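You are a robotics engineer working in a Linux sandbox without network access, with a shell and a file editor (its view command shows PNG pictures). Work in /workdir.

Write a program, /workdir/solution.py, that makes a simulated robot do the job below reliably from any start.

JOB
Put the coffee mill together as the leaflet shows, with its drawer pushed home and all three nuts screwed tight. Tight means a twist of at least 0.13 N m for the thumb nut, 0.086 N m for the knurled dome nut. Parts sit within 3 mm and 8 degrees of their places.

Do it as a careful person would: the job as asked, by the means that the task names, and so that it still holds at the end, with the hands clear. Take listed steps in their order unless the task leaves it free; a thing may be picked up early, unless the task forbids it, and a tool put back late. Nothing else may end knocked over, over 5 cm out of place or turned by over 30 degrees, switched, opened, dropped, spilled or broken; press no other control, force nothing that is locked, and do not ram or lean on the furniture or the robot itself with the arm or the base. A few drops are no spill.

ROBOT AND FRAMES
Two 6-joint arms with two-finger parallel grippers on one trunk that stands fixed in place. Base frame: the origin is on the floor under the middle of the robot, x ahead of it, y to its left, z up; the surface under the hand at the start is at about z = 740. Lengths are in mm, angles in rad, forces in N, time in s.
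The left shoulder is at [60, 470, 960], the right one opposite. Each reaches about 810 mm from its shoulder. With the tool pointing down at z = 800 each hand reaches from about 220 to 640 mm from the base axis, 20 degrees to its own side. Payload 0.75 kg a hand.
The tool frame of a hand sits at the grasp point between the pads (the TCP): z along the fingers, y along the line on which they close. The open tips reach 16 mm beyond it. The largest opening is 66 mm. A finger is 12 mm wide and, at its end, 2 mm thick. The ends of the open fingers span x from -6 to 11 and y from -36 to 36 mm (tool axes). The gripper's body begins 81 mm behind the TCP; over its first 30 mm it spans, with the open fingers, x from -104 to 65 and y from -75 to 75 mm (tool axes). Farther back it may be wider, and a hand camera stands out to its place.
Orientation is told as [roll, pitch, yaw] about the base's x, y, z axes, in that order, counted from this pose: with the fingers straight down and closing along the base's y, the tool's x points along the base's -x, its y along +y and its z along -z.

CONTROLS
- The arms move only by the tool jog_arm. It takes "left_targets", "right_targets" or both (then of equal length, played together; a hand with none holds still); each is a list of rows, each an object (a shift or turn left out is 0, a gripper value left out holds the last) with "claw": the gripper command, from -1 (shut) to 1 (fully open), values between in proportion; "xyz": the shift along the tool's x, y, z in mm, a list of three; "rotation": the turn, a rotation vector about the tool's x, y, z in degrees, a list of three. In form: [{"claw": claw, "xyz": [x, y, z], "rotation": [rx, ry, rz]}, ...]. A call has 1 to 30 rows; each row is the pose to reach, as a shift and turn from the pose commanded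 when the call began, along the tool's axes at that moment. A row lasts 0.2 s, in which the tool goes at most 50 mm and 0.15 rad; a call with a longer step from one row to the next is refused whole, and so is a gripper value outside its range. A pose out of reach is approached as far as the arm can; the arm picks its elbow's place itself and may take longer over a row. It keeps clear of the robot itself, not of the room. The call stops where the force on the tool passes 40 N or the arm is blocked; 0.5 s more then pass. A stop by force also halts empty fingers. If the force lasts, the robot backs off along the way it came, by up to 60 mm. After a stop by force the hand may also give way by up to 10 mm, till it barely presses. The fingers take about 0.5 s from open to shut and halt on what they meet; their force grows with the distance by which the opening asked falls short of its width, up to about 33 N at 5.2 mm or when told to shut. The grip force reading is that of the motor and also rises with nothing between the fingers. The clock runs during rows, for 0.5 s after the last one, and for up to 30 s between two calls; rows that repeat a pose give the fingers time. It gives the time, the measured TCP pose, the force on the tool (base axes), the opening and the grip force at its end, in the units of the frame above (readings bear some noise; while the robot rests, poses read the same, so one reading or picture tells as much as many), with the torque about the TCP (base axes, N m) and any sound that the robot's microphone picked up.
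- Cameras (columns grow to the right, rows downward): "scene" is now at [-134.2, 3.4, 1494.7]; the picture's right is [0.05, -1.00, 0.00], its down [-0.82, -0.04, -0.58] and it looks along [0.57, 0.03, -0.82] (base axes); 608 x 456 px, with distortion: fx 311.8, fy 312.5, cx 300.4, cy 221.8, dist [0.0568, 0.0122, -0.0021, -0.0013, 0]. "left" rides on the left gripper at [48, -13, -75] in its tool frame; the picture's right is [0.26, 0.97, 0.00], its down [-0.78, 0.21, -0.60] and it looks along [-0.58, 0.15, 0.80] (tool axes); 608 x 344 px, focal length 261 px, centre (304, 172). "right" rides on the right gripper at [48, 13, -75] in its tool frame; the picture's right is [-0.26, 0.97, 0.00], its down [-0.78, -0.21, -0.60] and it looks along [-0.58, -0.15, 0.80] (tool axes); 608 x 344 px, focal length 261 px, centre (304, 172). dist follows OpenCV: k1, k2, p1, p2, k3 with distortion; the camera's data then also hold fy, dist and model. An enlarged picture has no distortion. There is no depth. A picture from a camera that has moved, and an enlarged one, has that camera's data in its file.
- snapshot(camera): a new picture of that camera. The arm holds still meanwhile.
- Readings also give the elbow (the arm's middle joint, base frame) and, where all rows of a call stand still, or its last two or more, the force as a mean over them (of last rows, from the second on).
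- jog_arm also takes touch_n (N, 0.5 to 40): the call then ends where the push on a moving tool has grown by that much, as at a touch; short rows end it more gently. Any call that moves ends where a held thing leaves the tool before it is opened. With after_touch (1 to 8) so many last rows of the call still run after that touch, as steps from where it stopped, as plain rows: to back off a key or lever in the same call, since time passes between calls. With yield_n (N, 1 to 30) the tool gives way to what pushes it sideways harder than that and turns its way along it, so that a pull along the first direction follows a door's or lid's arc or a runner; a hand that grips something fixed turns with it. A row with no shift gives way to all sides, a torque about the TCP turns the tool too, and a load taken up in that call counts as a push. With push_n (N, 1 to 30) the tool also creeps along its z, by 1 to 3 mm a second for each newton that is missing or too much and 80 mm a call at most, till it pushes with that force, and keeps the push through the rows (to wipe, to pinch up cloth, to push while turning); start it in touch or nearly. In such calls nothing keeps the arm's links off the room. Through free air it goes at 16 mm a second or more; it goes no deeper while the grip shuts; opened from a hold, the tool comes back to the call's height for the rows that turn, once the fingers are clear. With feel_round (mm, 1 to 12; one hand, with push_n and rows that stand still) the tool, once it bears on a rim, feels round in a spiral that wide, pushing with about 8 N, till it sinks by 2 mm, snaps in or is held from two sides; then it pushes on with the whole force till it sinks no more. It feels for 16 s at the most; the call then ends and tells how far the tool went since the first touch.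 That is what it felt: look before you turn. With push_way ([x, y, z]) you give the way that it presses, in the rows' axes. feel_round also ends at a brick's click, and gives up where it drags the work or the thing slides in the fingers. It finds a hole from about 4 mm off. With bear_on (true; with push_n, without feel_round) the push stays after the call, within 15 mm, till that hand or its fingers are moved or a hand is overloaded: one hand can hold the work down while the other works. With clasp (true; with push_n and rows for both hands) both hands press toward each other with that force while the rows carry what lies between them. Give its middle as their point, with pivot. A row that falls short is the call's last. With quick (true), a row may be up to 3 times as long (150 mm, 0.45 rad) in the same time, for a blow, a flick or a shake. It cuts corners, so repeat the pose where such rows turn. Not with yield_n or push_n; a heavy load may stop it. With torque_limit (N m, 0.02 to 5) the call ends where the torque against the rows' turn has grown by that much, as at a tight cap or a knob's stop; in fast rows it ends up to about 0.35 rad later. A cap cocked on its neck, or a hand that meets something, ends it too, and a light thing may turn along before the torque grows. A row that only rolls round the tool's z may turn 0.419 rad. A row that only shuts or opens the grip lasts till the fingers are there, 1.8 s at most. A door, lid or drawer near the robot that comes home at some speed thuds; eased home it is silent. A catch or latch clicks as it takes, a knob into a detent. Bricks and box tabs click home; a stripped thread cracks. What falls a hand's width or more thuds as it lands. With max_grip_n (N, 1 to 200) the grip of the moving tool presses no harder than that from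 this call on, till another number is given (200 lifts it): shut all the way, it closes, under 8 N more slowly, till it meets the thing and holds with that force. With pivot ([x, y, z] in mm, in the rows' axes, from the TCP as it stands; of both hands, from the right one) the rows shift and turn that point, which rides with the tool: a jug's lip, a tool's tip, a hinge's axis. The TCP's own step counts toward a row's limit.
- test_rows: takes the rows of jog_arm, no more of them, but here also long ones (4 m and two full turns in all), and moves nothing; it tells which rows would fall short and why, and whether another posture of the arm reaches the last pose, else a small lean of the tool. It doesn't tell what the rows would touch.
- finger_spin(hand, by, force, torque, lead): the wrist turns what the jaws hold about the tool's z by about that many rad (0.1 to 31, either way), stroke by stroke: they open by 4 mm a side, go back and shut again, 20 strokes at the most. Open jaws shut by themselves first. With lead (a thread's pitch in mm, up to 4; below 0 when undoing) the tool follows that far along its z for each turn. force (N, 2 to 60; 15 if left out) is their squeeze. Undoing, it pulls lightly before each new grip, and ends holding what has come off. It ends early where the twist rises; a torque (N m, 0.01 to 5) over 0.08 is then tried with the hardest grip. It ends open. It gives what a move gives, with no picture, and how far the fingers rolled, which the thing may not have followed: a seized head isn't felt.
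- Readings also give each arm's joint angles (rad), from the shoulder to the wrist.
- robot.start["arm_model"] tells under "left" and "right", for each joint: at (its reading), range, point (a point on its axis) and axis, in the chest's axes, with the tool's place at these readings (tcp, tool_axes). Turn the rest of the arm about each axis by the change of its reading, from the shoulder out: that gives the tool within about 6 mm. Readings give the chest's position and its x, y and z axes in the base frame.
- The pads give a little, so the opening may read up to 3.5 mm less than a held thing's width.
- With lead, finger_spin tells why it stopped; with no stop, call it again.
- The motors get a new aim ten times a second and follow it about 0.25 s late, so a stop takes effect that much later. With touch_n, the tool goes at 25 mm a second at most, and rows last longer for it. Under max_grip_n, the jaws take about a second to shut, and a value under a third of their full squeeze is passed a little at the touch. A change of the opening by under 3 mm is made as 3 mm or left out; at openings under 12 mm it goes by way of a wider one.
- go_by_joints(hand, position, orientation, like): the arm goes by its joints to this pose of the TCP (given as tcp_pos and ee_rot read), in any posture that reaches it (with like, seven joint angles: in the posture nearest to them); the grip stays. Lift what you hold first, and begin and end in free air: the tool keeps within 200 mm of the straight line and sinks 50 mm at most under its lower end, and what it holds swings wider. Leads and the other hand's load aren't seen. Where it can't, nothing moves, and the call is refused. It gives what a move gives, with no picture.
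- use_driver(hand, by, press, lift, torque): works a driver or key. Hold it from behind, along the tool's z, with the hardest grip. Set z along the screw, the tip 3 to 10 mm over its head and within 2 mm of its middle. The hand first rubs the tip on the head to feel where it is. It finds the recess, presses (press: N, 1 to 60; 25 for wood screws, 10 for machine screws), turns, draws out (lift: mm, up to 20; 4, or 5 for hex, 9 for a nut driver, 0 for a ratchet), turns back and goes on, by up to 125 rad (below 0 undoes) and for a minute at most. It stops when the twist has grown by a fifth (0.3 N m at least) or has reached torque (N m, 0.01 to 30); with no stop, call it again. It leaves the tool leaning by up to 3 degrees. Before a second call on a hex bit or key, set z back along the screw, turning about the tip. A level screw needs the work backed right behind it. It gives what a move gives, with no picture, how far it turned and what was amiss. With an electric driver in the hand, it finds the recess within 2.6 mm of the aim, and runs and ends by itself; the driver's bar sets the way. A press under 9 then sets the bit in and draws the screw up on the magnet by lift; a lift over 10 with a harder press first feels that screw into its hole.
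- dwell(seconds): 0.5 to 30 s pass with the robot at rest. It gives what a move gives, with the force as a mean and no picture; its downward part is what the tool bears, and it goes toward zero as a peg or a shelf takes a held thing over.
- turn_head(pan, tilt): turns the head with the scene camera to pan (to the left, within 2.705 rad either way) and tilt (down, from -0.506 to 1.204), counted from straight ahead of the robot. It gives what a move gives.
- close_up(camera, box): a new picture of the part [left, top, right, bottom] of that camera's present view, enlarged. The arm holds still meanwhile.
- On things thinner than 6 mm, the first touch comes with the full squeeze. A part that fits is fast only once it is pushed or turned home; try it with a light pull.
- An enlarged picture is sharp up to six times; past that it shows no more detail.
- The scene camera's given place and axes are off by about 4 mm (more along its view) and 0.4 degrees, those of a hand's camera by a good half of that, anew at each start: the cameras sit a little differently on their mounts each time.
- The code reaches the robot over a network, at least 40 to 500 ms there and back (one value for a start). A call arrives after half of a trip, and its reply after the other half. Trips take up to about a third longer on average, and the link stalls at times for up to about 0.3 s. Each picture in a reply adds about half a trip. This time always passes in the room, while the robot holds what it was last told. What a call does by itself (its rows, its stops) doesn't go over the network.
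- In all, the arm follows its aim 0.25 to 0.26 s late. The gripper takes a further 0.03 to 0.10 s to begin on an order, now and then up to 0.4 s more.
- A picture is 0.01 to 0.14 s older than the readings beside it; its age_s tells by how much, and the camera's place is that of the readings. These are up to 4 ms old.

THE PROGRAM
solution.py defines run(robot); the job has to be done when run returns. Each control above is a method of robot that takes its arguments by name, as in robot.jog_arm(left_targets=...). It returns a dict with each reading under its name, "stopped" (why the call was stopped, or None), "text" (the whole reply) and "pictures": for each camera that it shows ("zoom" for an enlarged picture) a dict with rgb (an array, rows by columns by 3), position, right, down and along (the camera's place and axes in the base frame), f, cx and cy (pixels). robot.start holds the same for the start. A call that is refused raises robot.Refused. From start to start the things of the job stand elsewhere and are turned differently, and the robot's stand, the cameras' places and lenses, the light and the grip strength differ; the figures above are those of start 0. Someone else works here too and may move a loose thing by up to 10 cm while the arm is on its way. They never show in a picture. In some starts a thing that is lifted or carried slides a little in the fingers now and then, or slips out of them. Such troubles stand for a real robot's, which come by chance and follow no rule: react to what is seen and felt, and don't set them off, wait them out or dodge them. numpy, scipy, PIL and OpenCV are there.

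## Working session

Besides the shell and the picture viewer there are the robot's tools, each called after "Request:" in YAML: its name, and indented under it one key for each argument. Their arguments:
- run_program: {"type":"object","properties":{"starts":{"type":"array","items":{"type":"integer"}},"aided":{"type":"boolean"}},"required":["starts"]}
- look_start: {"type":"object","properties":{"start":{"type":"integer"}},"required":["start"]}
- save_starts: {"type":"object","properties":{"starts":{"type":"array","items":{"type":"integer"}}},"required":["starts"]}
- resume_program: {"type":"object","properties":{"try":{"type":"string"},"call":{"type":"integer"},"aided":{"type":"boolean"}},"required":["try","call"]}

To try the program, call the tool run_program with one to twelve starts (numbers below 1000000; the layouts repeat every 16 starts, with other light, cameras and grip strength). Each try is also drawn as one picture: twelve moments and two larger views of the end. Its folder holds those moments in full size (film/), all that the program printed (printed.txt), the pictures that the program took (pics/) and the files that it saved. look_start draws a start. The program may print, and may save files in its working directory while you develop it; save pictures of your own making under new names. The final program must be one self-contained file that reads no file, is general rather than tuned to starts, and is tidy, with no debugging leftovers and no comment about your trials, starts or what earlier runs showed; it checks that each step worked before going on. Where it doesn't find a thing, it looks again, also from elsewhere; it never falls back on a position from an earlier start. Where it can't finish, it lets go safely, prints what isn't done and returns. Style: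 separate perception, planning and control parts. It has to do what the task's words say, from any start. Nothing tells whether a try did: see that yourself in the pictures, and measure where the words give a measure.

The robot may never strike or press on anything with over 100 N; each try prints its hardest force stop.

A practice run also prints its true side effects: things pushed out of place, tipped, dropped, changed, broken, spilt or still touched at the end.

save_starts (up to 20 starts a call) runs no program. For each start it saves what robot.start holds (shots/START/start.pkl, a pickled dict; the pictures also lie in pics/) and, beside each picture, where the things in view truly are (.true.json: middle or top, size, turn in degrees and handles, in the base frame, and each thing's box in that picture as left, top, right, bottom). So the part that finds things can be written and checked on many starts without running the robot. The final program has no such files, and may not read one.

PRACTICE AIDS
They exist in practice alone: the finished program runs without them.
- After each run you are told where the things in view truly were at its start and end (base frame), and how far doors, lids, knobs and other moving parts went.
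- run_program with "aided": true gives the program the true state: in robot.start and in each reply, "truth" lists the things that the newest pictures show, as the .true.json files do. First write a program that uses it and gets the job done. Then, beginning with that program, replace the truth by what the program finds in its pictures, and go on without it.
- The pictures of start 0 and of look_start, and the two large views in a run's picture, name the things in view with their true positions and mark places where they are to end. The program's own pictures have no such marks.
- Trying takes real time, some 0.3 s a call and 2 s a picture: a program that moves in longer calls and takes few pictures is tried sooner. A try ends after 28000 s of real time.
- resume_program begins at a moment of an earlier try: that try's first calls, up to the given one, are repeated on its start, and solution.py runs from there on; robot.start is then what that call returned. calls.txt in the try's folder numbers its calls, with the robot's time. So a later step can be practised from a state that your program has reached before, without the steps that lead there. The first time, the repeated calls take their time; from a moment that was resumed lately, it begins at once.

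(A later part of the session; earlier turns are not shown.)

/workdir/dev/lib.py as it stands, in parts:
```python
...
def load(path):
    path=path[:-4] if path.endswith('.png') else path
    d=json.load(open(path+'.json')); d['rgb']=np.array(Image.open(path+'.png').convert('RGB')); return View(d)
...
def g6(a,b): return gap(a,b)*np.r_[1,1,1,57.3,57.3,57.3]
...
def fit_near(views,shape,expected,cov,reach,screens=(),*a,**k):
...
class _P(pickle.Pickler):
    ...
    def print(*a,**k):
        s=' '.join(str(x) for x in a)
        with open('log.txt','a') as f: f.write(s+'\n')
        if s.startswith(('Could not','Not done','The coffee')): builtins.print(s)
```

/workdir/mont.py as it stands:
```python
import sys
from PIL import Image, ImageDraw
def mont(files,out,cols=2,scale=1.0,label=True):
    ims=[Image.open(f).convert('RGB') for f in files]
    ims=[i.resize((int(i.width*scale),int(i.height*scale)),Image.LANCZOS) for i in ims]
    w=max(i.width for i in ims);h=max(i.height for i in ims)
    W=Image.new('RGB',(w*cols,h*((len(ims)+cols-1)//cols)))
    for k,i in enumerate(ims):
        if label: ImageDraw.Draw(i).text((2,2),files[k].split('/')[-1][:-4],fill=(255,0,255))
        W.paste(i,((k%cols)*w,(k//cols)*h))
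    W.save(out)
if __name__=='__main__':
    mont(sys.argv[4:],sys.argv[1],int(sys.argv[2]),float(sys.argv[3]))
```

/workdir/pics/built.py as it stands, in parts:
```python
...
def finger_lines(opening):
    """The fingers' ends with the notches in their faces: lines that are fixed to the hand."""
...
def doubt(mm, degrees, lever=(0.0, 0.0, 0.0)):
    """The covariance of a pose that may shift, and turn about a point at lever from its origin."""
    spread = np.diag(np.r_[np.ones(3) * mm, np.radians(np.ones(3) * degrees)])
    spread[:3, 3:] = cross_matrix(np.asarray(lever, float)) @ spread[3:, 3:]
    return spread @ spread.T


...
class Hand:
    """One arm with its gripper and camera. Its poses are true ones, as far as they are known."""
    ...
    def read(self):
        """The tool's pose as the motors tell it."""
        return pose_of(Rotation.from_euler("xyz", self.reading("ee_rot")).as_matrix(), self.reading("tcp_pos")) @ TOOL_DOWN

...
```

View /workdir/pics/m.png

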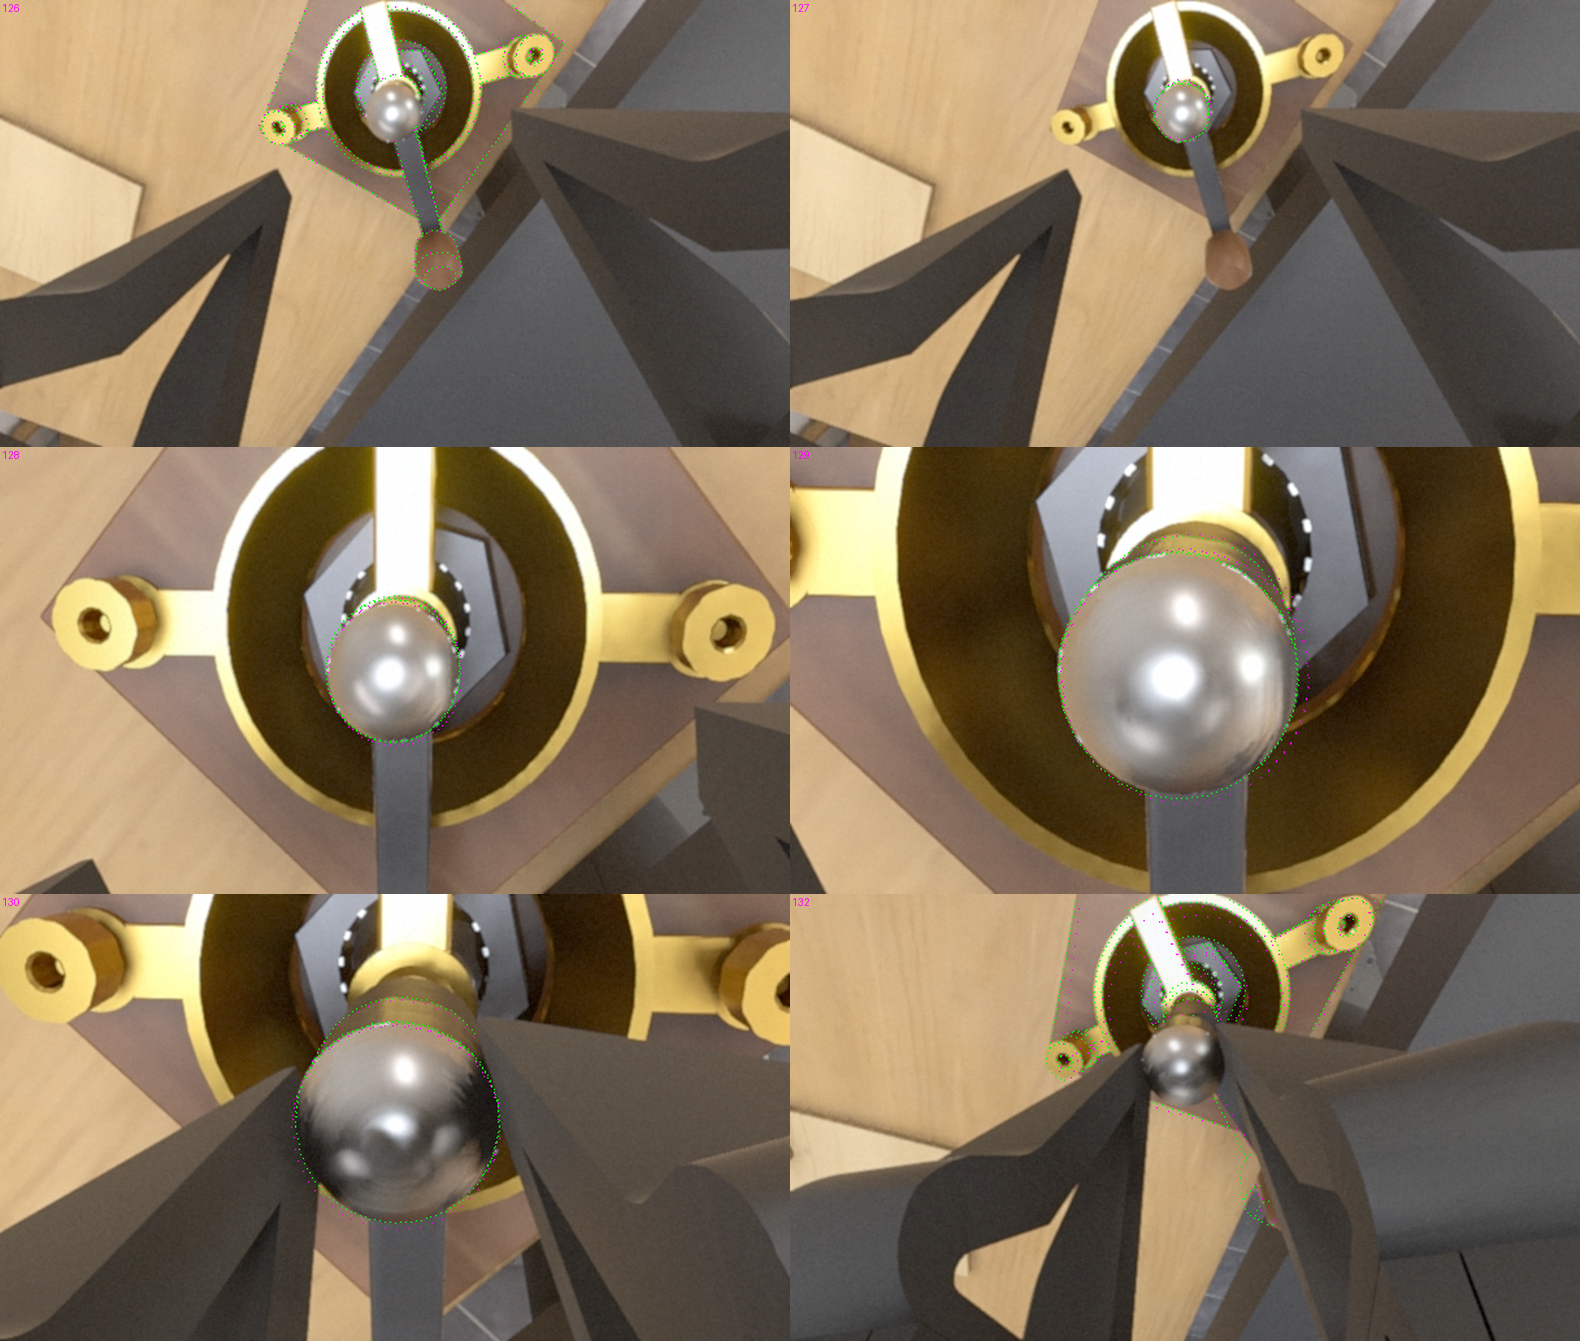

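```bash
cd /workdir && grep -n "" runs/036_start13/log.txt | sed -n '/DONE put on the hopper/,$p' | cut -c1-200 | head -230
```

```text
143:DONE put on the hopper t=270
144:== SAVED t06 call 190
145:PICK thumb nut right 5 0.7
146:  [68] thumb nut 0.69 n146 [-5.3 -0.7 -0.   0.3  0.9 -0.5]
147:  [69] thumb nut 0.55 n262 [ 0.8  0.3  0.3  0.3  0.2 -0.3]
148:  opening 18.5 [ 1.26  1.57  3.44  0.06 -0.31  0.19] 24.9
149:  [70] thumb nut 0.20 n189 [-1.7  1.3  2.3  0.7  1.1  0.2]
150:  held [-1.93 -0.08  3.33  0.44 -0.43  0.04] 18.5
151:  [71] thumb nut 0.28 n73 [-2.7 -5.8 -0.6 -3.9  2.   0. ]
152:  [72] box 0.60 n273 [ 1.2  0.8 -1.5 -0.2 -0.   1. ]
153:  feed 13.4 [ 0.6 12.9] [-4.5 -8.9  0.1]
154:  [73] thumb nut 0.18 n146 [-2.  -5.7 -0.6 -2.9  1.2  0. ]
155:  [74] box 0.72 n169 [ 0.4 -0.   0.7  0.  -0.1 -0. ]
156:  feed 9.7 [ 2.9 11.8] [-2.  -2.7  1.7]
157:  feed 9.3 [2.  8.3] [1.7 2.1 2.2]
158:  feed 8.3 [2.2 6.4] [3.4 2.8 1.9]
159:  feed 6.5 [0.7 5.9] [ 0.6 -1.1  1.6]
160:  feed 3.4 [1.2 5.6] [3.  1.7 4.3]
161:  feed 3.1 [1.3 5.5] [ 0.2 -1.   6.1]
162:  feed 3.0 [1.4 5.1] [2.5 2.6 9. ]
163:  feed 5.1 [1.4 5.1] [1.9 2.2 9.6]
164:  BLOCKED thumb nut 5.8
165:  feed 13.8 [ 0.7 14.6] [-0.8 -0.3 -5.8]
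166:  [75] thumb nut 0.20 n136 [-2.3 -5.8 -0.1 -3.7  1.7 -0. ]
167:  [76] box 0.73 n173 [-0.5 -0.   0.1 -0.   0.1 -0. ]
168:  feed 12.1 [ 2.2 13.4] [ 4.9  9.7 -2.4]
169:  feed 10.9 [ 0.6 10.6] [ 5.4  8.7 -2.9]
170:  feed 8.3 [0.8 8.3] [-5.2 -8.5  1. ]
171:  feed 5.8 [0.4 6.9] [-4.  -8.2  0.7]
172:  feed 4.4 [1.5 5.9] [-3.5 -4.8  1.4]
173:  feed 5.9 [0.1 5.3] [-4.6 -7.8  1.5]
174:  feed 2.8 [0.3 5.3] [-3.5 -6.5  2.5]
175:  feed 2.8 [0.7 5.2] [-0.9  1.3 12.2]
176:  feed 5.2 [0.5 5. ] [1.5 2.5 9.8]
177:  BLOCKED thumb nut 5.8
178:  feed 13.8 [ 1.6 15.2] [ 0.  -2.2 -3.8]
179:  [77] thumb nut 0.18 n139 [-1.9 -5.1  0.4 -1.3  0.3  0. ]
180:  [78] box 0.72 n186 [ 0.4  0.  -0.1  0.  -0.1  0. ]
181:  feed 12.9 [ 1.4 14.4] [-3.2 -6.8  1. ]
182:  feed 11.9 [ 0.9 11.6] [-3.8 -8.7 -0.2]
183:  feed 9.1 [1.5 9.2] [2.1 2.6 2.7]
184:  feed 8.3 [1.2 8.4] [2.2 2.6 2.3]
185:  feed 8.3 [0.8 8.2] [1.  0.4 1.4]
186:  feed 5.7 [0.4 7.5] [-0.3  0.   2.8]
187:  feed 5.0 [0.3 4.8] [ 0.1 -0.5  3.7]
188:  feed 2.3 [1.6 4.1] [0.7 2.6 7.3]
189:  feed 4.1 [1.2 2.5] [-0.6  2.1  3.1]
190:  [79] thumb nut 0.17 n135 [-1.6 -4.5 -0.6 -0.1 -0.1  0. ]
191:  [80] box 0.71 n266 [ 0.5 -0.   0.  -0.1 -0.   0.2]
192:  seen [ 3.1 -0.7] [-1.1  4.1  5.7]
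193:  [81] box 0.62 n360 [-0.7 -1.3 -0.1 -0.1  0.1  0.2]
194:  [82] thumb nut 0.63 n53 [-0.3 -0.   0.4 -0.3  0.1  0. ]
195:  CHECK thumb nut [ 0.35 -0.    0.41  0.33 -0.11  0.01] 0.63
196:DONE put on the first thumb nut t=346
197:== SAVED t07 call 249
198:PICK thumb nut right 5 0.9
199:  [83] thumb nut 0.67 n139 [ 5.9 -2.2  1.7 -0.2 -0.1  0. ]
200:  [84] thumb nut 0.58 n248 [ 0.7  0.1  0.7 -0.1  0.   0.1]
201:  opening 17.8 [-2.6   9.66  3.02  0.4  -0.57  0.89] 24.9
202:  [85] thumb nut 0.65 n181 [ 1.8 -2.6  0.6 -1.  -0.6  0.8]
203:  held [ 3.06 -3.15  1.99  1.14  0.72 -0.94] 17.6
204:  [86] thumb nut 0.53 n69 [ 0.2  0.2 -1.6  1.8 -0.9 -0. ]
205:  [87] box 0.77 n53 [ 0.8  1.3  0.8  0.1  0.1 -0.4]
206:  feed 12.7 [ 2.4 13.5] [-1.2 -1.8  1. ]
207:  [88] thumb nut 0.61 n133 [ 0.1  0.1  0.   0.8 -0.   0.1]
208:  [89] box 0.68 n19 [-0.3  0.   0.   0.   0.  -0.2]
209:  feed 11.0 [1.1 9.3] [ -7.7 -13.8  -0.3]
210:  feed 8.3 [0.6 8.2] [ -7.4 -13.3   0.1]
211:  feed 5.7 [0.5 6. ] [ -7.8 -12.    0.6]
212:  feed 3.5 [0.6 6. ] [-1.  -2.5  4.9]
213:  feed 3.5 [0.5 5.9] [-0.8 -2.3  7.8]
214:  BLOCKED thumb nut 5.8
215:  feed 13.8 [ 1.9 14.3] [ -8.2 -11.9  -0.4]
216:  [90] thumb nut 0.65 n133 [-0.  -0.   0.   0.1  0.2  0. ]
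217:  [91] box 0.64 n26 [ 0.2 -0.2 -0.1 -0.   0.1  0.2]
218:  feed 12.0 [ 2.7 10.9] [ -9.  -13.3   0. ]
219:  feed 8.4 [0.9 9. ] [-4.5 -8.3  1.2]
220:  feed 8.3 [0.5 6.3] [-3.9 -6.8  1.5]
221:  feed 3.8 [0.7 5.7] [5.3 7.5 8.3]
222:  feed 5.7 [0.5 4.5] [-0.5 -1.7  2.6]
223:  BLOCKED thumb nut 5.8
224:  feed 13.8 [ 3.1 15.5] [ 0.5  0.4 -5.7]
225:  [92] thumb nut 0.64 n132 [-0.2 -0.4  0.3 -2.   1.   0. ]
226:  [93] box 0.58 n24 [-0.2 -0.1  0.2  0.   0.  -0.2]
227:  feed 13.1 [ 0.9 14.7] [ 8.9 13.5 -2.3]
228:  feed 12.2 [ 0.9 12.4] [ 9.9 14.6 -3.3]
229:  feed 9.9 [ 1.  12.3] [ 8.1 11.8 -1. ]
230:  feed 9.8 [3.  6.6] [ 8.1 13.  -1.8]
231:  feed 6.6 [1.  6.2] [ -7.3 -12.4  -0.1]
232:  feed 6.5 [0.6 6.3] [ -9.  -12.2   1.6]
233:  feed 3.8 [0.7 6.4] [-5.2 -6.9  5.3]
234:  feed 3.9 [0.8 6.3] [ -9.4 -16.    6. ]
235:  feed 3.8 [1.  5.9] [ -8.5 -13.    7.9]
236:  feed 5.9 [1.1 5.6] [ -8.9 -13.8   6.4]
237:  feed 5.6 [1.2 5.5] [-5.2 -3.6  7. ]
238:  BLOCKED thumb nut 5.8
239:  feed 13.8 [ 4.5 15. ] [ 9.4 13.8 -1.9]
240:  [94] thumb nut 0.64 n128 [-0.2 -0.4  0.2 -2.3  1.1  0. ]
241:  [95] box 0.68 n23 [ 0.4  0.5 -0.3  0.  -0.1 -0. ]
242:  feed 12.9 [ 1.3 13.6] [ 9.5 12.7 -2.4]
243:  feed 11.1 [ 0.9 11.3] [ 7.5 12.3 -2.8]
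244:  feed 8.8 [0.4 9.6] [ 8.6 12.8 -2.1]
245:  feed 7.1 [1.2 6.5] [ -7.2 -12.2   0.7]
246:  feed 4.0 [0.6 5.7] [-4.3 -7.9  1.1]
247:  feed 3.2 [0.1 2.3] [-5.2 -7.7  0.4]
248:  [96] thumb nut 0.63 n129 [-0.1 -0.2  0.1 -0.6 -0.1 -0.1]
249:  [97] box 0.72 n27 [ 0.   0.6  0.7 -0.1  0.3  0.1]
250:  seen [1. 1.] [ 3.6  5.4 10.3]
251:  [98] box 0.79 n65 [-0.4 -1.5 -0.  -0.   0.  -0.1]
252:  [99] thumb nut 0.62 n55 [-0.7  0.4  0.2 -0.1 -0.3 -0. ]
253:  CHECK thumb nut [ 0.68 -0.43  0.2   0.17  0.32 -0.02] 0.62
254:DONE put on the second thumb nut t=419
255:== SAVED t09 call 310
256:PICK crank right 4 2.0
257:  [100] crank 0.65 n202 [ 3.2 -4.2 -2.9  0.5  0.6  0.7]
258:  [101] crank 0.62 n259 [ 1.3  0.7 -0.6  0.1 -0.9  0.2]
259:  STOP 319 jog_arm stopped in row 3 (right hand): the force on the tool passed its limit at 40 N (the readings are from after the stop); the commanded pose is now the measured one
260:  opening 19.7 [ 0.09 -0.1   3.15  0.01 -0.21  0.22] 25.0
261:  [102] crank 0.32 n255 [ 0.2 -0.7  0.3 -0.9  0.1 -0.1]
262:  held [-0.78 -0.01  3.32  0.1  -0.14  0.11] 19.8
263:  [103] crank 0.31 n197 [ 0.   0.7  0.1  0.3 -0.4 -0.4]
264:  [104] box 0.67 n248 [-4.1  1.9  0.2  0.3 -0.1  0.3]
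265:  feed 30.2 [ 2.8 29.9] [1.  1.1 2.6]
266:  [105] crank 0.33 n229 [ 0.3  1.  -0.3  0.8 -0.6 -0.2]
267:  [106] box 0.64 n222 [ 0.1 -0.1  0.   0.  -0.1  0.1]
268:  feed 27.4 [ 0.8 26.7] [2.6 3.1 2. ]
269:  feed 24.7 [ 0.7 25.6] [-0.1  1.1  2.7]
270:  feed 23.1 [ 1. 23.] [0.7 1.5 3.1]
271:  feed 20.5 [ 2.  18.7] [3.7 3.6 2.8]
272:  feed 18.7 [ 0.2 18.2] [2.5 1.7 1.9]
273:  [107] crank 0.32 n232 [ 0.   0.7  0.   0.5 -0.7 -0.4]
274:  [108] box 0.64 n228 [ 0.3  0.3  0.1  0.  -0.  -0. ]
275:  feed 15.5 [ 0.9 16.7] [1.6 2.4 3.3]
276:  feed 14.2 [ 1.2 11.4] [ 0.3 -0.8  1.4]
277:  feed 12.1 [ 1.1 11. ] [-1.4 -2.5  3.7]
278:  feed 12.1 [ 0.8 11.6] [-3.9 -8.4 -0.9]
279:  feed 9.1 [ 1.2 11.5] [2.3 5.8 8. ]
280:  feed 11.5 [ 1.1 11.5] [3.2 6.  6.1]
281:  feed 11.5 [ 1.  11.5] [3.4 6.5 6.2]
282:  feed 11.5 [ 0.3 11.4] [-2.2 -4.6  2.9]
283:  BLOCKED crank 11.4
284:  feed 19.4 [ 0.5 20.1] [ 5.5 10.5 -0.8]
285:  [109] crank 0.36 n236 [ 1.4 -0.  -0.1  1.1  0.5  0.2]
286:  [110] box 0.60 n285 [-1.6  0.8 -0.3 -0.3  0.3  0.3]
287:  feed 17.8 [ 1.  17.5] [ -5.6 -10.8  -1.4]
288:  feed 15.0 [ 0.5 15.5] [ -4.7 -10.7  -0.4]
289:  feed 13.9 [ 1.  15.2] [ 0.8 -0.9  4.2]
290:  feed 13.9 [ 1.2 12.7] [2.4 1.6 3.8]
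291:  feed 12.7 [ 0.7 12.1] [-1.6 -4.1  1.4]
292:  feed 9.6 [ 0.4 11.2] [-2.  -3.6  4.7]
293:  feed 8.7 [ 0.3 11.1] [0.9 3.7 9.6]
294:  BLOCKED crank 11.4
295:  feed 18.8 [ 0.4 18.8] [ -8.9 -17.8  -1.4]
296:  [111] crank 0.41 n234 [ 1.  -0.4  0.5 -0.1 -0.7  0.6]
297:  [112] box 0.60 n182 [ 1.7 -1.8  0.6 -0.3 -0.2 -0. ]
298:  feed 16.3 [ 1.8 18. ] [-3.9 -6.7  1.8]
299:  feed 15.5 [ 1.4 16.6] [-0.5  2.   5. ]
300:  feed 14.1 [ 1.4 15.4] [0.  2.3 3.8]
301:  feed 13.9 [ 0.9 11. ] [-0.5 -2.6  3.3]
302:  feed 12.1 [ 1.  10.9] [0.9 3.  5.5]
303:  feed 12.1 [ 1.1 10.6] [-0.6 -3.   2. ]
304:  feed 12.1 [ 0.3 11.1] [ 5.8  9.6 -0.7]
305:  feed 8.6 [ 0.3 11.1] [ 7.4 11.5  0.6]
306:  feed 8.6 [ 0.3 11. ] [ 6.4 11.   2.1]
307:  feed 8.5 [ 0.4 11. ] [6.5 8.4 4.4]
308:  feed 8.5 [1.4 4.8] [-0.5 -2.1  2.9]
309:  [113] crank 0.48 n221 [ 0.6 -1.2  1.2 -3.4 -1.2  0.1]
310:  [114] box 0.56 n193 [ 0.1 -0.   0.2 -0.   0.1  0. ]
311:  seen [2.5 1.3] [ 0.6 -0.9  9.2]
312:  [115] box 0.66 n237 [ 0.3 -0.8 -0.2 -0.2 -0.   0. ]
313:  [116] crank 0.66 n145 [ 0.2  0.5  0.  -6.9 -1.8  1. ]
314:  CHECK crank [-0.24 -0.5   0.04  7.03  0.98  1.04] 0.66
315:DONE put on the crank t=492
316:== SAVED t11 call 372
317:PICK dome nut right 5 0.7
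318:  [117] dome nut 0.44 n145 [ 8.9 -0.6  0.2  0.2  0.1 -0.3]
319:  [118] dome nut 0.01 n241 [-2.4 -2.8  0.6 -0.2  0.2 -0. ]
320:Could not put on the dome nut: the dome nut is not where it was.
321:  TROUBLE call 378 box [302, -85, 791] y-174.0 t0; drawer [298, -57, 769] y-174.0 t0; burr [303, -86, 827] y-54.0 t0; spindle [302, -84, 855] y-133.0 t2; hopper [302, -84, 853] y-129.0 t0; crank [
322:== SAVED trouble378 call 378
323:  [119] box 0.59 n396 [-1.8 -4.  -1.6 -0.1  0.2 -1.2]
324:PICK dome nut right 10 1.0
325:  [120] dome nut 0.61 n160 [-0.9  3.3  1.9  0.3  0.4 -0.2]
326:  [121] dome nut 0.40 n256 [ 0.6 -0.4 -0.5  0.2  0.2 -0.3]
327:  opening 20.6 [ 4.3  -0.43  4.1   0.51 -0.69 -0.24] 24.8
328:  [122] dome nut 0.13 n191 [ 1.   4.2  0.3  2.9 -0.9  0.1]
329:  SLID [ -2.63  -2.53  -6.65 -14.6    8.72   0.43] 0.1279183089528597 0.20567907651515865
330:  held [ -7.95  -1.14   9.69   0.99 -17.56   0.09] 20.5
331:  [123] dome nut 0.36 n55 [-0.1  0.5  0.8  0.2 -0.1  0.1]
332:  [124] box 0.69 n197 [ 1.2  1.2 -0.8 -0.5  0.1  1.9]
333:  feed 13.0 [ 2.3 13. ] [ 0.5 -1.7 -0.2]
334:  [125] dome nut 0.58 n108 [ 0.1  2.8  2.6  0.4 -2.   0.7]
335:  [126] box 0.55 n260 [ 0.4 -0.2 -0.1 -0.  -0.  -0. ]
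336:  feed 13.2 [ 0.3 13.4] [ -5.  -10.2  -1.8]
337:  feed 10.9 [ 0.7 10.8] [-3.2 -7.6 -0.3]
338:  feed 8.3 [0.3 9.9] [ -4.  -10.5   0.1]
339:  feed 7.9 [0.8 7.6] [ -4.7 -10.8  -0.7]
340:  feed 7.6 [0.7 7.2] [ -4.7 -12.   -1.5]
341:  feed 4.7 [1.4 4.5] [1.3 4.2 3.1]
342:  feed 4.5 [0.1 4. ] [-0.7 -1.3  0.8]
343:  feed 1.5 [1.3 3.4] [3.2 9.5 6.1]
344:  feed 0.9 [0.6 3.1] [3.9 9.6 8.9]
345:  feed 3.1 [0.5 3. ] [2.8 5.3 7.8]
346:  BLOCKED dome nut 5.4
347:  feed 13.4 [ 2.2 13.9] [ -5.7 -12.2  -2.3]
348:  [127] dome nut 0.63 n109 [0.1 0.1 0.  0.3 0.1 0. ]
349:  [128] box 0.53 n256 [-0.7 -0.  -0.  -0.1 -0.  -0.1]
350:  feed 11.5 [ 1.6 13.1] [-1.9 -6.4  0.2]
351:  feed 10.6 [ 0.8 10.9] [-1.  -4.   1.1]
352:  feed 8.4 [1.2 7.1] [-1.5 -8.9  0.6]
353:  feed 7.1 [0.9 6. ] [ -4.7 -11.7  -2. ]
354:  feed 6.1 [0.5 6. ] [-1.2 -6.1  0.7]
355:  feed 3.5 [0.9 4. ] [2.3 3.4 2.9]
356:  feed 1.5 [1.6 3.7] [3.3 8.3 7.5]
357:  feed 3.7 [1.  3.6] [ 3.4 11.3  7.7]
358:  BLOCKED dome nut 5.4
359:  feed 13.4 [ 1.1 15.6] [ 3.6 11.6 -0.5]
360:  [129] dome nut 0.53 n109 [-0.8  0.7 -0.6  0.4  0.5  0. ]
361:  SLID [  2.36  -1.94   2.38 -10.35 -12.82   0.71] 0.5323167205308509 0.6167241318566206
362:  [130] box 0.63 n243 [ 0.4  0.4 -0.1  0.4 -0.2  0.1]
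363:  feed 15.7 [ 3.8 23.8] [ 6.3 13.1 -1.3]
364:  feed 21.3 [ 2.1 19.2] [ -6.8 -11.2  -3.5]
365:  feed 16.7 [ 1.  16.9] [ -5.2 -10.7  -2.8]
366:  feed 14.4 [ 0.6 12.4] [1.7 5.2 1.9]
367:  feed 9.9 [ 0.8 11.5] [-0.8  0.2  1.8]
368:  feed 9.0 [ 0.2 10. ] [0.8 3.3 2.9]
369:  feed 7.9 [1.1 7.4] [1.7 2.7 2.7]
370:  feed 7.4 [0.9 5.4] [3.2 7.1 4.7]
371:  feed 2.9 [1.2 5.5] [0.8 1.3 6.9]
372:  feed 5.5 [1.3 5.5] [0.6 1.6 7.5]
```

```bash
cd /workdir && for s in 0 2 3 4 5 8 10 12 13 14 15 17; do echo "== $s: $(grep -m2 'other' runs/036_start$s/log.txt | tr '\n' ' ')"; grep "opening" runs/036_start$s/log.txt | awk '{printf "%s |", $0}' | sed 's/  opening//g' | tr -s ' ' | cut -c1-700; echo; done; python3 mont.py pics/m.png 2 1.3 runs/036_start13/fits/{002,069,070,073,084,085}.png
```

```text
== 0:   [1] other 0.78 n484 [ 1.   2.  -2.8 -0.1 -0.2  0. ]   [2] other 0.78 n485 [-1.6 -0.6 -0.8 -0.1  0.1 -0.3] 
 56.4 [-0.69 0.83 1.18 -0.26 -0.06 0.24] 32.7 | 43.5 [ 0.88 -0.39 -0.15 -0.23 -0.12 -0.07] 33.3 | 8.9 [ 0.62 0.07 -0.04 0.26 0.65 -0.1 ] 32.9 | 20.8 [ 0.82 -1.52 1.49 0.27 -0.77 0.08] 33.5 | 17.8 [-0.03 0.28 -0.2 -0.4 0.34 0.21] 33.1 | 17.8 [ 0.44 0.21 0.6 -0.24 0.08 -0.03] 33.0 | 19.7 [ 0.22 -0.69 -1.35 -0.31 0.4 -0.18] 32.9 | 20.8 [ 0.44 -0.17 0.33 -0.11 0.58 0.07] 33.3 |

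== 2:   [1] other 0.75 n488 [-3.9  2.   4.4 -0.5 -0.1  0.1]   [2] other 0.76 n496 [-1.8 -0.7  3.6 -0.   0.3 -0.2] 
 54.9 [-0.21 1.04 0.73 0.02 -0.02 0.12] 28.9 | 43.4 [ 0.52 -0.07 -0.1 0.54 0.18 -0.01] 29.7 | 9.1 [-0.73 0.9 0.41 0.36 -0.03 0.02] 28.9 | 20.6 [-1.27 -0.58 -2.89 -0.85 0.58 -0.26] 28.7 | 20.6 [ 1.87 0.53 -0.69 0.09 -0.21 0.44] 29.4 | 17.8 [-0.16 -0.28 1.05 -0.07 -0.42 -0.02] 29.4 | 18.9 [ 0.4 0.58 -0.06 -0.3 0.12 0.28] 29.1 | 19.6 [ 0.42 -0.12 -0.57 -0.13 0.57 0.13] 29.6 | 20.6 [ 1.3 0.43 -0.7 -0.26 -0.3 -0.27] 28.8 |

== 3:   [1] other 0.75 n485 [-1.3  0.8 -1.  -0.1 -0.1  0.3]   [2] other 0.74 n496 [-3.2  1.4  8.2  0.   0.1 -0. ] 
 54.9 [-0.94 -0.92 -1.11 -0.24 0.08 -0.2 ] 32.9 | 43.4 [-0.92 0.89 -0.07 0.13 0.09 0.05] 33.1 | 8.8 [-0.69 0.08 0.1 -0.06 -0.46 0. ] 32.6 | 21.4 [ 0.78 0.23 -0.07 0.27 0.04 0.14] 33.0 | 17.5 [-1.96 -1.9 -3.03 -0.21 0.89 -0.09] 33.1 | 18.7 [ 0.56 -0.46 -0.02 -0.22 0.39 -0.08] 32.9 | 19.6 [-0.4 0.14 -1.09 0.03 0.06 0.13] 33.7 | 19.6 [ 0.79 0.58 -0.29 0.12 0.01 0.03] 32.6 |

== 4:   [1] other 0.78 n474 [ 3.9 -2.3 -0.2  0.1  0.3  0.2]   [2] other 0.77 n494 [-1.6 -1.   3.3 -0.1  0.  -0.1] 
 55.1 [ 0.6 -0.59 -0.14 -0.24 0.07 -0.16] 23.0 | 43.5 [-0.16 0.88 0.05 0.12 -0.01 0.03] 23.4 | 8.8 [-0.24 0.22 -0.44 0.12 0.83 -0.04] 22.9 | 21.8 [ 0.5 0.28 -0.05 0.2 0.08 0.13] 22.9 | 19.0 [ 1.55 0.45 -0.3 -0.17 0.09 -0.28] 22.9 | 19.0 [ 0.76 1.58 -0.95 -0.23 0.1 0.03] 23.4 | 19.7 [-0.5 -0.96 0.19 -0.26 -0.45 0.18] 22.8 | 21.1 [-0.64 -0.37 0.65 0.25 -0.24 -0.21] 23.2 |

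== 5:   [1] other 0.76 n476 [ 1.6 -0.2 -3.3  0.1  0.1  0.1]   [2] other 0.73 n482 [ 1.5 -1.  -2.8  0.1  0.  -0. ] 
 54.9 [ 1.33 0.73 0.12 -0.18 0.31 0.05] 32.5 | 43.5 [ 0.68 -0.19 -0.37 -0.04 0.35 0.2 ] 32.9 | 9.0 [-0.23 0.3 1.43 -0.67 -0.43 -0.19] 33.1 | 21.4 [ 0.29 -0.04 -0.26 -0.14 0.23 0.01] 32.8 | 17.7 [-0.29 -0.03 -0.51 -0.09 0.13 -0.01] 33.0 | 18.8 [ 2.11 1.26 3.37 -0.13 -0.98 -0.05] 33.4 | 19.7 [-0.48 0.03 -0.2 -0.26 0.56 -0.26] 33.1 | 20.8 [ 0.42 -0.01 -0.49 0.22 -0.01 0.13] 32.9 |

== 8:   [1] other 0.75 n489 [-0.4 -0.1  0.6 -0.2 -0.   0.2]   [2] other 0.75 n490 [-2.3  1.1  3.1  0.1 -0.  -0.1] 
 54.9 [ 0.76 0.44 -0.41 0.17 -0.1 -0.22] 29.9 | 43.4 [ 0.58 0.25 -1.03 0.11 0.41 -0.11] 30.0 | 9.0 [-1.54 0.7 -0.98 -0.46 0.18 -0.27] 30.1 | 20.9 [ 1.44 0.57 0.8 0.18 -0.18 -0.11] 29.9 | 18.7 [-0.68 -1.04 -1.42 -0.06 0.53 -0.15] 30.2 | 17.6 [ 0.17 0.11 1.21 0.22 -0.27 -0.06] 30.0 | 19.8 [ 0.97 -0.1 -0.95 -0.05 0.02 0.1 ] 29.9 | 19.6 [ 0.48 -0.37 -0.35 -0.06 0.49 -0.47] 29.9 |

== 10:   [1] other 0.75 n488 [ 2.8  0.9 -0.7  0.  -0.1  0.2]   [2] other 0.72 n493 [ 0.7 -2.5  2.3  0.4  0.1 -0.1] 
 3.1 [ 1.36 -0.81 -1.19 -0.22 0.13 0.15] 22.1 | 55.2 [ 0.03 -0.1 0.22 0.54 0.5 -0.39] 22.3 | 43.4 [-0.82 0.38 -0.09 0.19 -0.04 0.33] 21.7 | 9.2 [ 0.79 0.43 0.16 0.1 -0.01 -0.04] 22.0 | 21.6 [ 0.55 0.98 -0.54 -0.12 -0.05 0.18] 22.1 | 18.5 [ 0.05 -0.63 -0.16 -0.02 0.05 0.24] 22.3 | 19.0 [-0.95 0.19 0.66 0.28 -0.24 0.11] 22.4 | 19.9 [-0.56 0.23 -0.33 0.19 0.02 0.13] 22.2 | 20.4 [-0.8 0.04 -0.92 -0.38 0.04 -0.29] 22.0 |

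== 12:   [1] other 0.75 n491 [-2.9  2.3  2.5 -0.3  0.1  0.3]   [2] other 0.77 n488 [ 0.7  1.9  2.9  0.  -0.  -0.3] 
 55.2 [-0.7 -0.14 0.58 0.12 0.09 0.03] 22.1 | 55.2 [ 0.03 -0.91 0.34 0.22 0.33 -0.26] 23.2 | 43.6 [ 0.73 -0.81 0.35 -0.18 -0.21 -0.09] 23.1 | 8.8 [ 0.39 0.15 -0.51 -0.09 0.11 -0.15] 23.2 | 20.8 [-0.05 0.83 0.02 0.18 -0.12 0.18] 22.8 | 17.6 [ 0.08 -0.11 -0.03 -0.57 0.41 0.18] 22.7 | 18.8 [-0.54 0.25 1.28 0.58 -0.55 -0.15] 23.2 | 20.0 [ 0.91 -0.49 -0.34 -0.02 0.03 -0.11] 23.1 | 20.0 [-0.59 1.37 0.48 -0.29 0.23 0.3 ] 23.5 | 20.0 [ 0.51 -0.37 -0.16 0.06 -0.06 -0.15] 22.4 |

== 13:   [1] other 0.76 n487 [-0.4  1.6 -0.1 -0.3  0.1  0.1]   [2] other 0.39 n455 [-5.4  4.9 -0.6 -0.5 -0.4  0.8] 
 55.0 [ 1.79 -0.6 -0.32 -0.17 -0.14 0.08] 25.4 | 55.0 [-0.34 0.05 -0.41 -0.14 0.1 0.04] 24.9 | 43.4 [ 0.45 0.52 -0.8 0.09 0.3 0.18] 24.8 | 9.0 [ 0.59 -0.67 -0.81 -0.17 -0.05 -0.2 ] 25.1 | 21.4 [-1.95 -1.04 0.42 -0.26 0.03 -0.12] 24.6 | 18.5 [ 1.26 1.57 3.44 0.06 -0.31 0.19] 24.9 | 17.8 [-2.6 9.66 3.02 0.4 -0.57 0.89] 24.9 | 19.7 [ 0.09 -0.1 3.15 0.01 -0.21 0.22] 25.0 | 20.6 [ 4.3 -0.43 4.1 0.51 -0.69 -0.24] 24.8 |

== 14:   [1] other 0.70 n481 [ 1.5  0.9 -3.7 -0.3  0.1  0.3]   [2] other 0.78 n495 [-1.3  1.3  4.3 -0.1  0.2 -0.2] 
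 55.1 [-1.13 -0.56 0.31 0.07 -0.03 -0.03] 23.0 | 43.6 [ 2.54 0.37 0.33 -0.27 -0.49 0.43] 23.0 | 9.2 [ 1.32 -1.44 0.11 0.24 0.01 0.09] 23.0 | 21.6 [ 0.24 -0.24 -1.07 0.02 0.49 -0.06] 22.7 | 17.8 [-0.2 -0.53 -1. -0.02 0. -0.12] 22.8 | 18.9 [-0.54 -0.07 0.54 0.17 -0.06 -0.01] 20.6 | 22.8 [-0.06 0.31 0.13 -0.04 0.33 0.05] 22.4 | 19.9 [ 0.9 -1. -1.31 0.03 -0.12 0.23] 23.6 | 20.4 [ 0.13 1.09 0.96 0.28 -0.44 0.07] 22.6 |

== 15:   [1] other 0.73 n487 [-0.8 -0.9  2.9 -0.1 -0.1  0.2]   [2] other 0.74 n465 [ 4.2  2.8 -2.8  0.   0.1 -0.5] 
 54.9 [-0.32 -0.26 -0.85 -0.1 -0.16 -0.24] 24.9 | 43.4 [-0.93 -0.84 -0.47 0.49 -0.01 0.12] 25.6 | 9.0 [ 0.19 -0.31 -0.59 0.3 0.33 -0.39] 24.7 | 21.4 [-0.54 0.62 -0.01 0.2 -0.16 0.11] 25.5 | 18.3 [-1.43 -0.56 -0.24 -0.52 0.48 -0.16] 24.8 | 17.7 [-0.45 0.08 -0.31 0.1 0.17 0.09] 24.9 | 18.6 [-0.15 0.15 1.3 0.11 0.14 0.29] 23.0 | 19.8 [ 0.02 0.56 -0.08 -0.05 0.17 -0.05] 24.9 | 20.5 [-0.61 0.01 -0.16 0.06 0.67 -0.24] 25.1 |

== 17:   [1] other 0.77 n486 [ 1.2  2.4 -0.9 -0.1  0.1  0.2]   [2] other 0.73 n470 [ 4.5  2.6 -2.1  0.1 -0.2 -0.1] 
 55.0 [ 1.33 -0.39 1.61 -0.06 -0.95 0.02] 25.5 | 43.5 [ 0.05 -1.42 -0.06 0.04 0.14 -0.04] 25.0 | 9.0 [ 0.47 -0.05 -0.3 0.41 -0.25 -0.22] 25.5 | 21.6 [-0.19 0.25 -0.92 0.05 0.58 -0.03] 25.1 | 18.8 [-0.57 -0.57 -0.98 0.09 -0.12 0.03] 25.1 | 18.9 [ 1.52 1.07 0.84 0.27 -0.23 0.2 ] 25.1 | 19.8 [ 0.2 0.59 -0.97 -0. 0.02 -0.46] 25.4 | 19.8 [ 0.1 0.04 -0.44 0.01 0.38 -0.09] 25.5 | 20.6 [ 0.55 0.45 -0.36 0.07 0.02 -0.02] 25.0 | 21.0 [ 0.79 0.01 -1.3 -0.01 -0.12 0.33] 25.1 |
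```

View /workdir/pics/m.png

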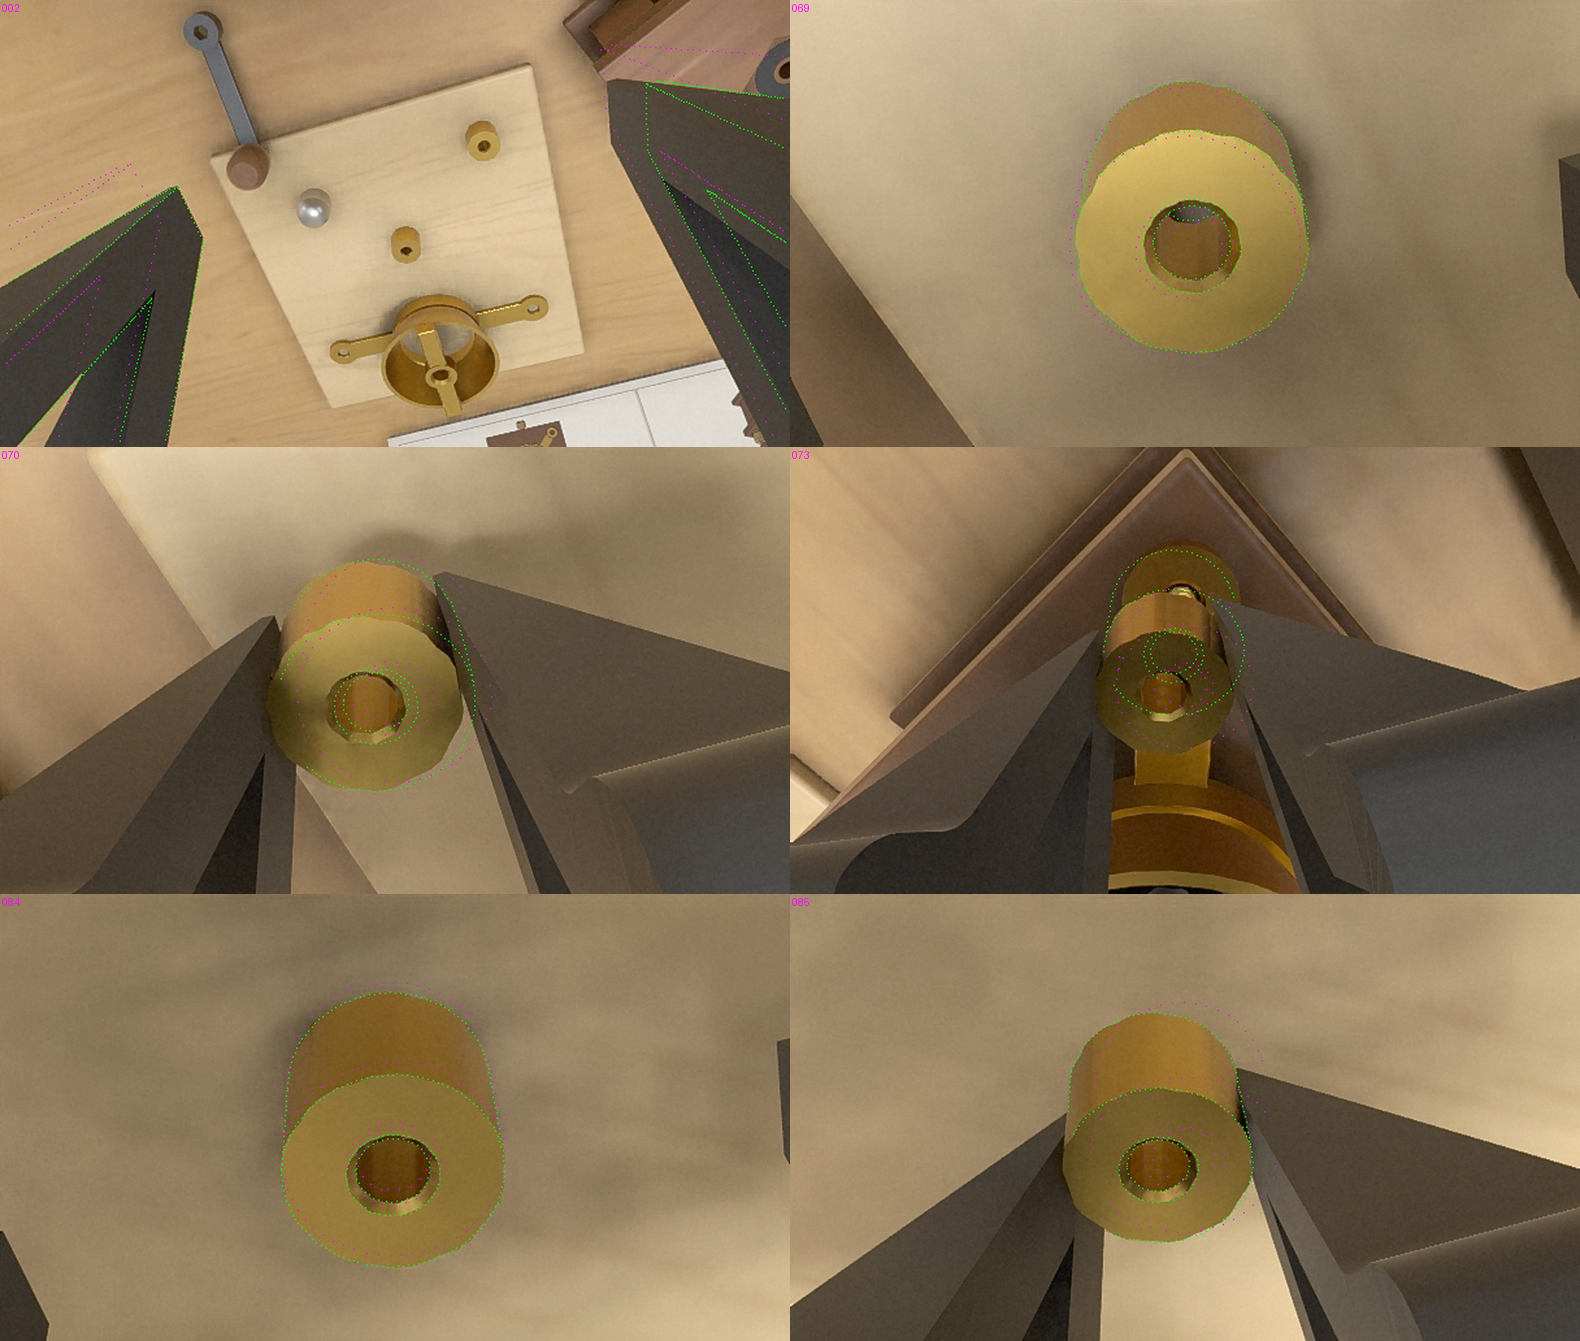

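```bash
cd /workdir && ls runs/036_start13/pics | head -8; ls -d runs/* | wc -l; cat dev/ed.py; cat > dev/mount.py <<'EOF'
exec(open('/workdir/dev/lib.py').read()); LOG['on']=False
st=pickle.load(open('shots/0/start.pkl','rb'))
class R: start=st
class L: robot=R; readings=st
mounts={n:Hand(L,n).mount for n in('left','right')}
seen=set()
for d in sorted(glob.glob('runs/0[1-9]*_start*')+glob.glob('runs/008_start*'),reverse=True):
    s=d.split('start')[-1]
    if s in seen: continue
    fs=sorted(glob.glob(d+'/pics/*zoom*.png'))[:2]
    if len(fs)<2 or not os.path.exists(d+'/log.txt'): continue
    seen.add(s)
    for f,n in zip(fs,('left','right')):
        v=load(f); v.pose=mounts[n]
        out=[]
        for sc in ((1.0,),(0.88,0.92,0.96,1.0,1.04,1.08,1.12)):
            t=time.time()
            fit=fit_near([v],[(finger_lines(65.9),HERE)],HERE,doubt(3.0,0.2,v.eye),12.0,rolls=(0.0,),scales=sc)
            out.append('%.2f %s %.1fs'%(fit.score,np.round(g6(HERE,fit.pose),1),time.time()-t))
        print(d,n,*out)
EOF
python3 dev/mount.py
```

```text
000_left.json
000_left.png
000_right.json
000_right.png
000_scene.json
000_scene.png
001_zoom.json
001_zoom.png
75
def sub(p, a, b, new):
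    s=open(p).read(); i=s.index(a); j=len(s) if b is None else s.index(b,i)
    open(p,'w').write(s[:i]+new+s[j:])
def rep(p,a,b):
    s=open(p).read(); assert s.count(a)==1,(p,a,s.count(a)); open(p,'w').write(s.replace(a,b))
runs/036_start8 left 0.77 [-0.2  0.   0.3 -0.3 -0.   0.2] 0.0s 0.77 [-0.2  0.   0.3 -0.3 -0.   0.2] 0.0s
runs/036_start8 right 0.75 [-2.4  0.9  2.7  0.  -0.1 -0. ] 0.0s 0.76 [-2.4  0.9  2.7  0.  -0.1 -0. ] 0.0s
runs/036_start5 left 0.76 [ 1.9 -0.8 -3.5 -0.   0.1  0.1] 0.0s 0.76 [ 1.9 -0.8 -3.5 -0.   0.1  0.1] 0.0s
runs/036_start5 right 0.74 [-0.9 -0.9 -2.8  0.1 -0.  -0. ] 0.0s 0.74 [-0.9 -0.9 -2.8  0.1 -0.  -0. ] 0.0s
runs/036_start4 left 0.79 [ 4.  -2.7 -0.7 -0.   0.2  0.2] 0.0s 0.79 [ 4.  -2.7 -0.7 -0.   0.2  0.2] 0.0s
runs/036_start4 right 0.78 [-4.3 -0.3  3.  -0.1 -0.1 -0.1] 0.0s 0.78 [-4.3 -0.3  3.  -0.1 -0.1 -0.1] 0.0s
runs/036_start3 left 0.76 [-1.   0.8 -1.4 -0.2 -0.1  0.4] 0.0s 0.76 [-1.   0.8 -1.4 -0.2 -0.1  0.4] 0.0s
runs/036_start3 right 0.75 [-3.4 -0.2  7.8 -0.   0.1  0. ] 0.0s 0.75 [-3.4 -0.2  7.8 -0.   0.1  0. ] 0.0s
runs/036_start2 left 0.76 [-4.1  1.5  4.1 -0.5 -0.2  0.2] 0.0s 0.76 [-4.1  1.5  4.1 -0.5 -0.2  0.2] 0.0s
runs/036_start2 right 0.77 [-3.1 -0.2  2.6  0.   0.1 -0.1] 0.0s 0.77 [-3.1 -0.2  2.6  0.   0.1 -0.1] 0.0s
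runs/036_start17 left 0.77 [ 1.6  1.9 -1.4 -0.1  0.   0.3] 0.0s 0.77 [ 1.6  1.9 -1.4 -0.1  0.   0.3] 0.0s
runs/036_start17 right 0.74 [ 2.1  0.5 -2.6  0.  -0.3 -0. ] 0.0s 0.74 [ 2.1  0.5 -2.6  0.  -0.3 -0. ] 0.0s
runs/036_start15 left 0.73 [-0.2 -1.   2.7 -0.2 -0.1  0.3] 0.0s 0.73 [-0.2 -1.   2.7 -0.2 -0.1  0.3] 0.0s
runs/036_start15 right 0.74 [ 1.7  1.8 -2.8 -0.1  0.  -0.4] 0.0s 0.74 [ 1.7  1.8 -2.8 -0.1  0.  -0.4] 0.0s
runs/036_start14 left 0.71 [ 1.7  0.3 -4.2 -0.3 -0.   0.4] 0.0s 0.72 [ 1.7  0.3 -4.2 -0.3 -0.   0.4] 0.0s
runs/036_start14 right 0.78 [-4.3  0.1  3.6 -0.1 -0.1 -0.2] 0.0s 0.78 [-4.3  0.1  3.6 -0.1 -0.1 -0.2] 0.0s
runs/036_start13 left 0.77 [-0.2  1.5 -0.5 -0.4  0.1  0.2] 0.0s 0.77 [-0.2  1.5 -0.5 -0.4  0.1  0.2] 0.0s
runs/036_start13 right 0.38 [-5.1  2.6  0.6 -0.2 -0.4 -0.2] 0.0s 0.74 [-8.   0.1  6.7  0.1 -0.  -0.1] 0.0s
runs/036_start12 left 0.75 [-2.5  1.1  2.3 -0.3  0.1  0.3] 0.0s 0.75 [-2.5  1.1  2.3 -0.3  0.1  0.3] 0.0s
runs/036_start12 right 0.77 [-2.2  1.5  2.6  0.  -0.2 -0.2] 0.0s 0.77 [-2.2  1.5  2.6  0.  -0.2 -0.2] 0.0s
runs/036_start10 left 0.76 [ 3.  -0.1 -1.4 -0.1 -0.1  0.2] 0.0s 0.76 [ 3.  -0.1 -1.4 -0.1 -0.1  0.2] 0.0s
runs/036_start10 right 0.73 [-1.7 -2.2  2.   0.4  0.1 -0.1] 0.0s 0.73 [-1.7 -2.2  2.   0.4  0.1 -0.1] 0.0s
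runs/036_start0 left 0.78 [ 1.   2.  -2.8 -0.1 -0.2  0. ] 0.0s 0.78 [ 1.   2.  -2.8 -0.1 -0.2  0. ] 0.0s
runs/036_start0 right 0.78 [-1.6 -0.6 -0.8 -0.1  0.1 -0.3] 0.0s 0.78 [-1.6 -0.6 -0.8 -0.1  0.1 -0.3] 0.0s
runs/035_start9 left 0.76 [ 0.4 -4.2  0.3 -0.1 -0.1  0.3] 0.0s 0.76 [ 0.4 -4.2  0.3 -0.1 -0.1  0.3] 0.0s
runs/035_start9 right 0.75 [-2.3 -3.7 -2.2  0.3 -0.2 -0.2] 0.0s 0.75 [-2.3 -3.7 -2.2  0.3 -0.2 -0.2] 0.0s
runs/035_start7 left 0.78 [ 2.  -1.2  2.7 -0.3  0.2  0.1] 0.0s 0.78 [ 2.  -1.2  2.7 -0.3  0.2  0.1] 0.0s
runs/035_start7 right 0.75 [-2.9  3.1 -0.6  0.1  0.1 -0.3] 0.0s 0.75 [-2.9  3.1 -0.6  0.1  0.1 -0.3] 0.0s
runs/035_start6 left 0.77 [ 4.3 -0.2 -4.2 -0.2 -0.   0. ] 0.0s 0.77 [ 4.3 -0.2 -4.2 -0.2 -0.   0. ] 0.0s
runs/035_start6 right 0.76 [-1.3 -0.   1.2  0.1 -0.2 -0.1] 0.0s 0.76 [-1.3 -0.   1.2  0.1 -0.2 -0.1] 0.0s
runs/035_start11 left 0.76 [ 3.  -2.9 -4.6 -0.3  0.   0.4] 0.0s 0.76 [ 3.  -2.9 -4.6 -0.3  0.   0.4] 0.0s
runs/035_start11 right 0.77 [-4.1 -0.5  2.2  0.1 -0.2 -0.2] 0.0s 0.77 [-4.1 -0.5  2.2  0.1 -0.2 -0.2] 0.0s
```

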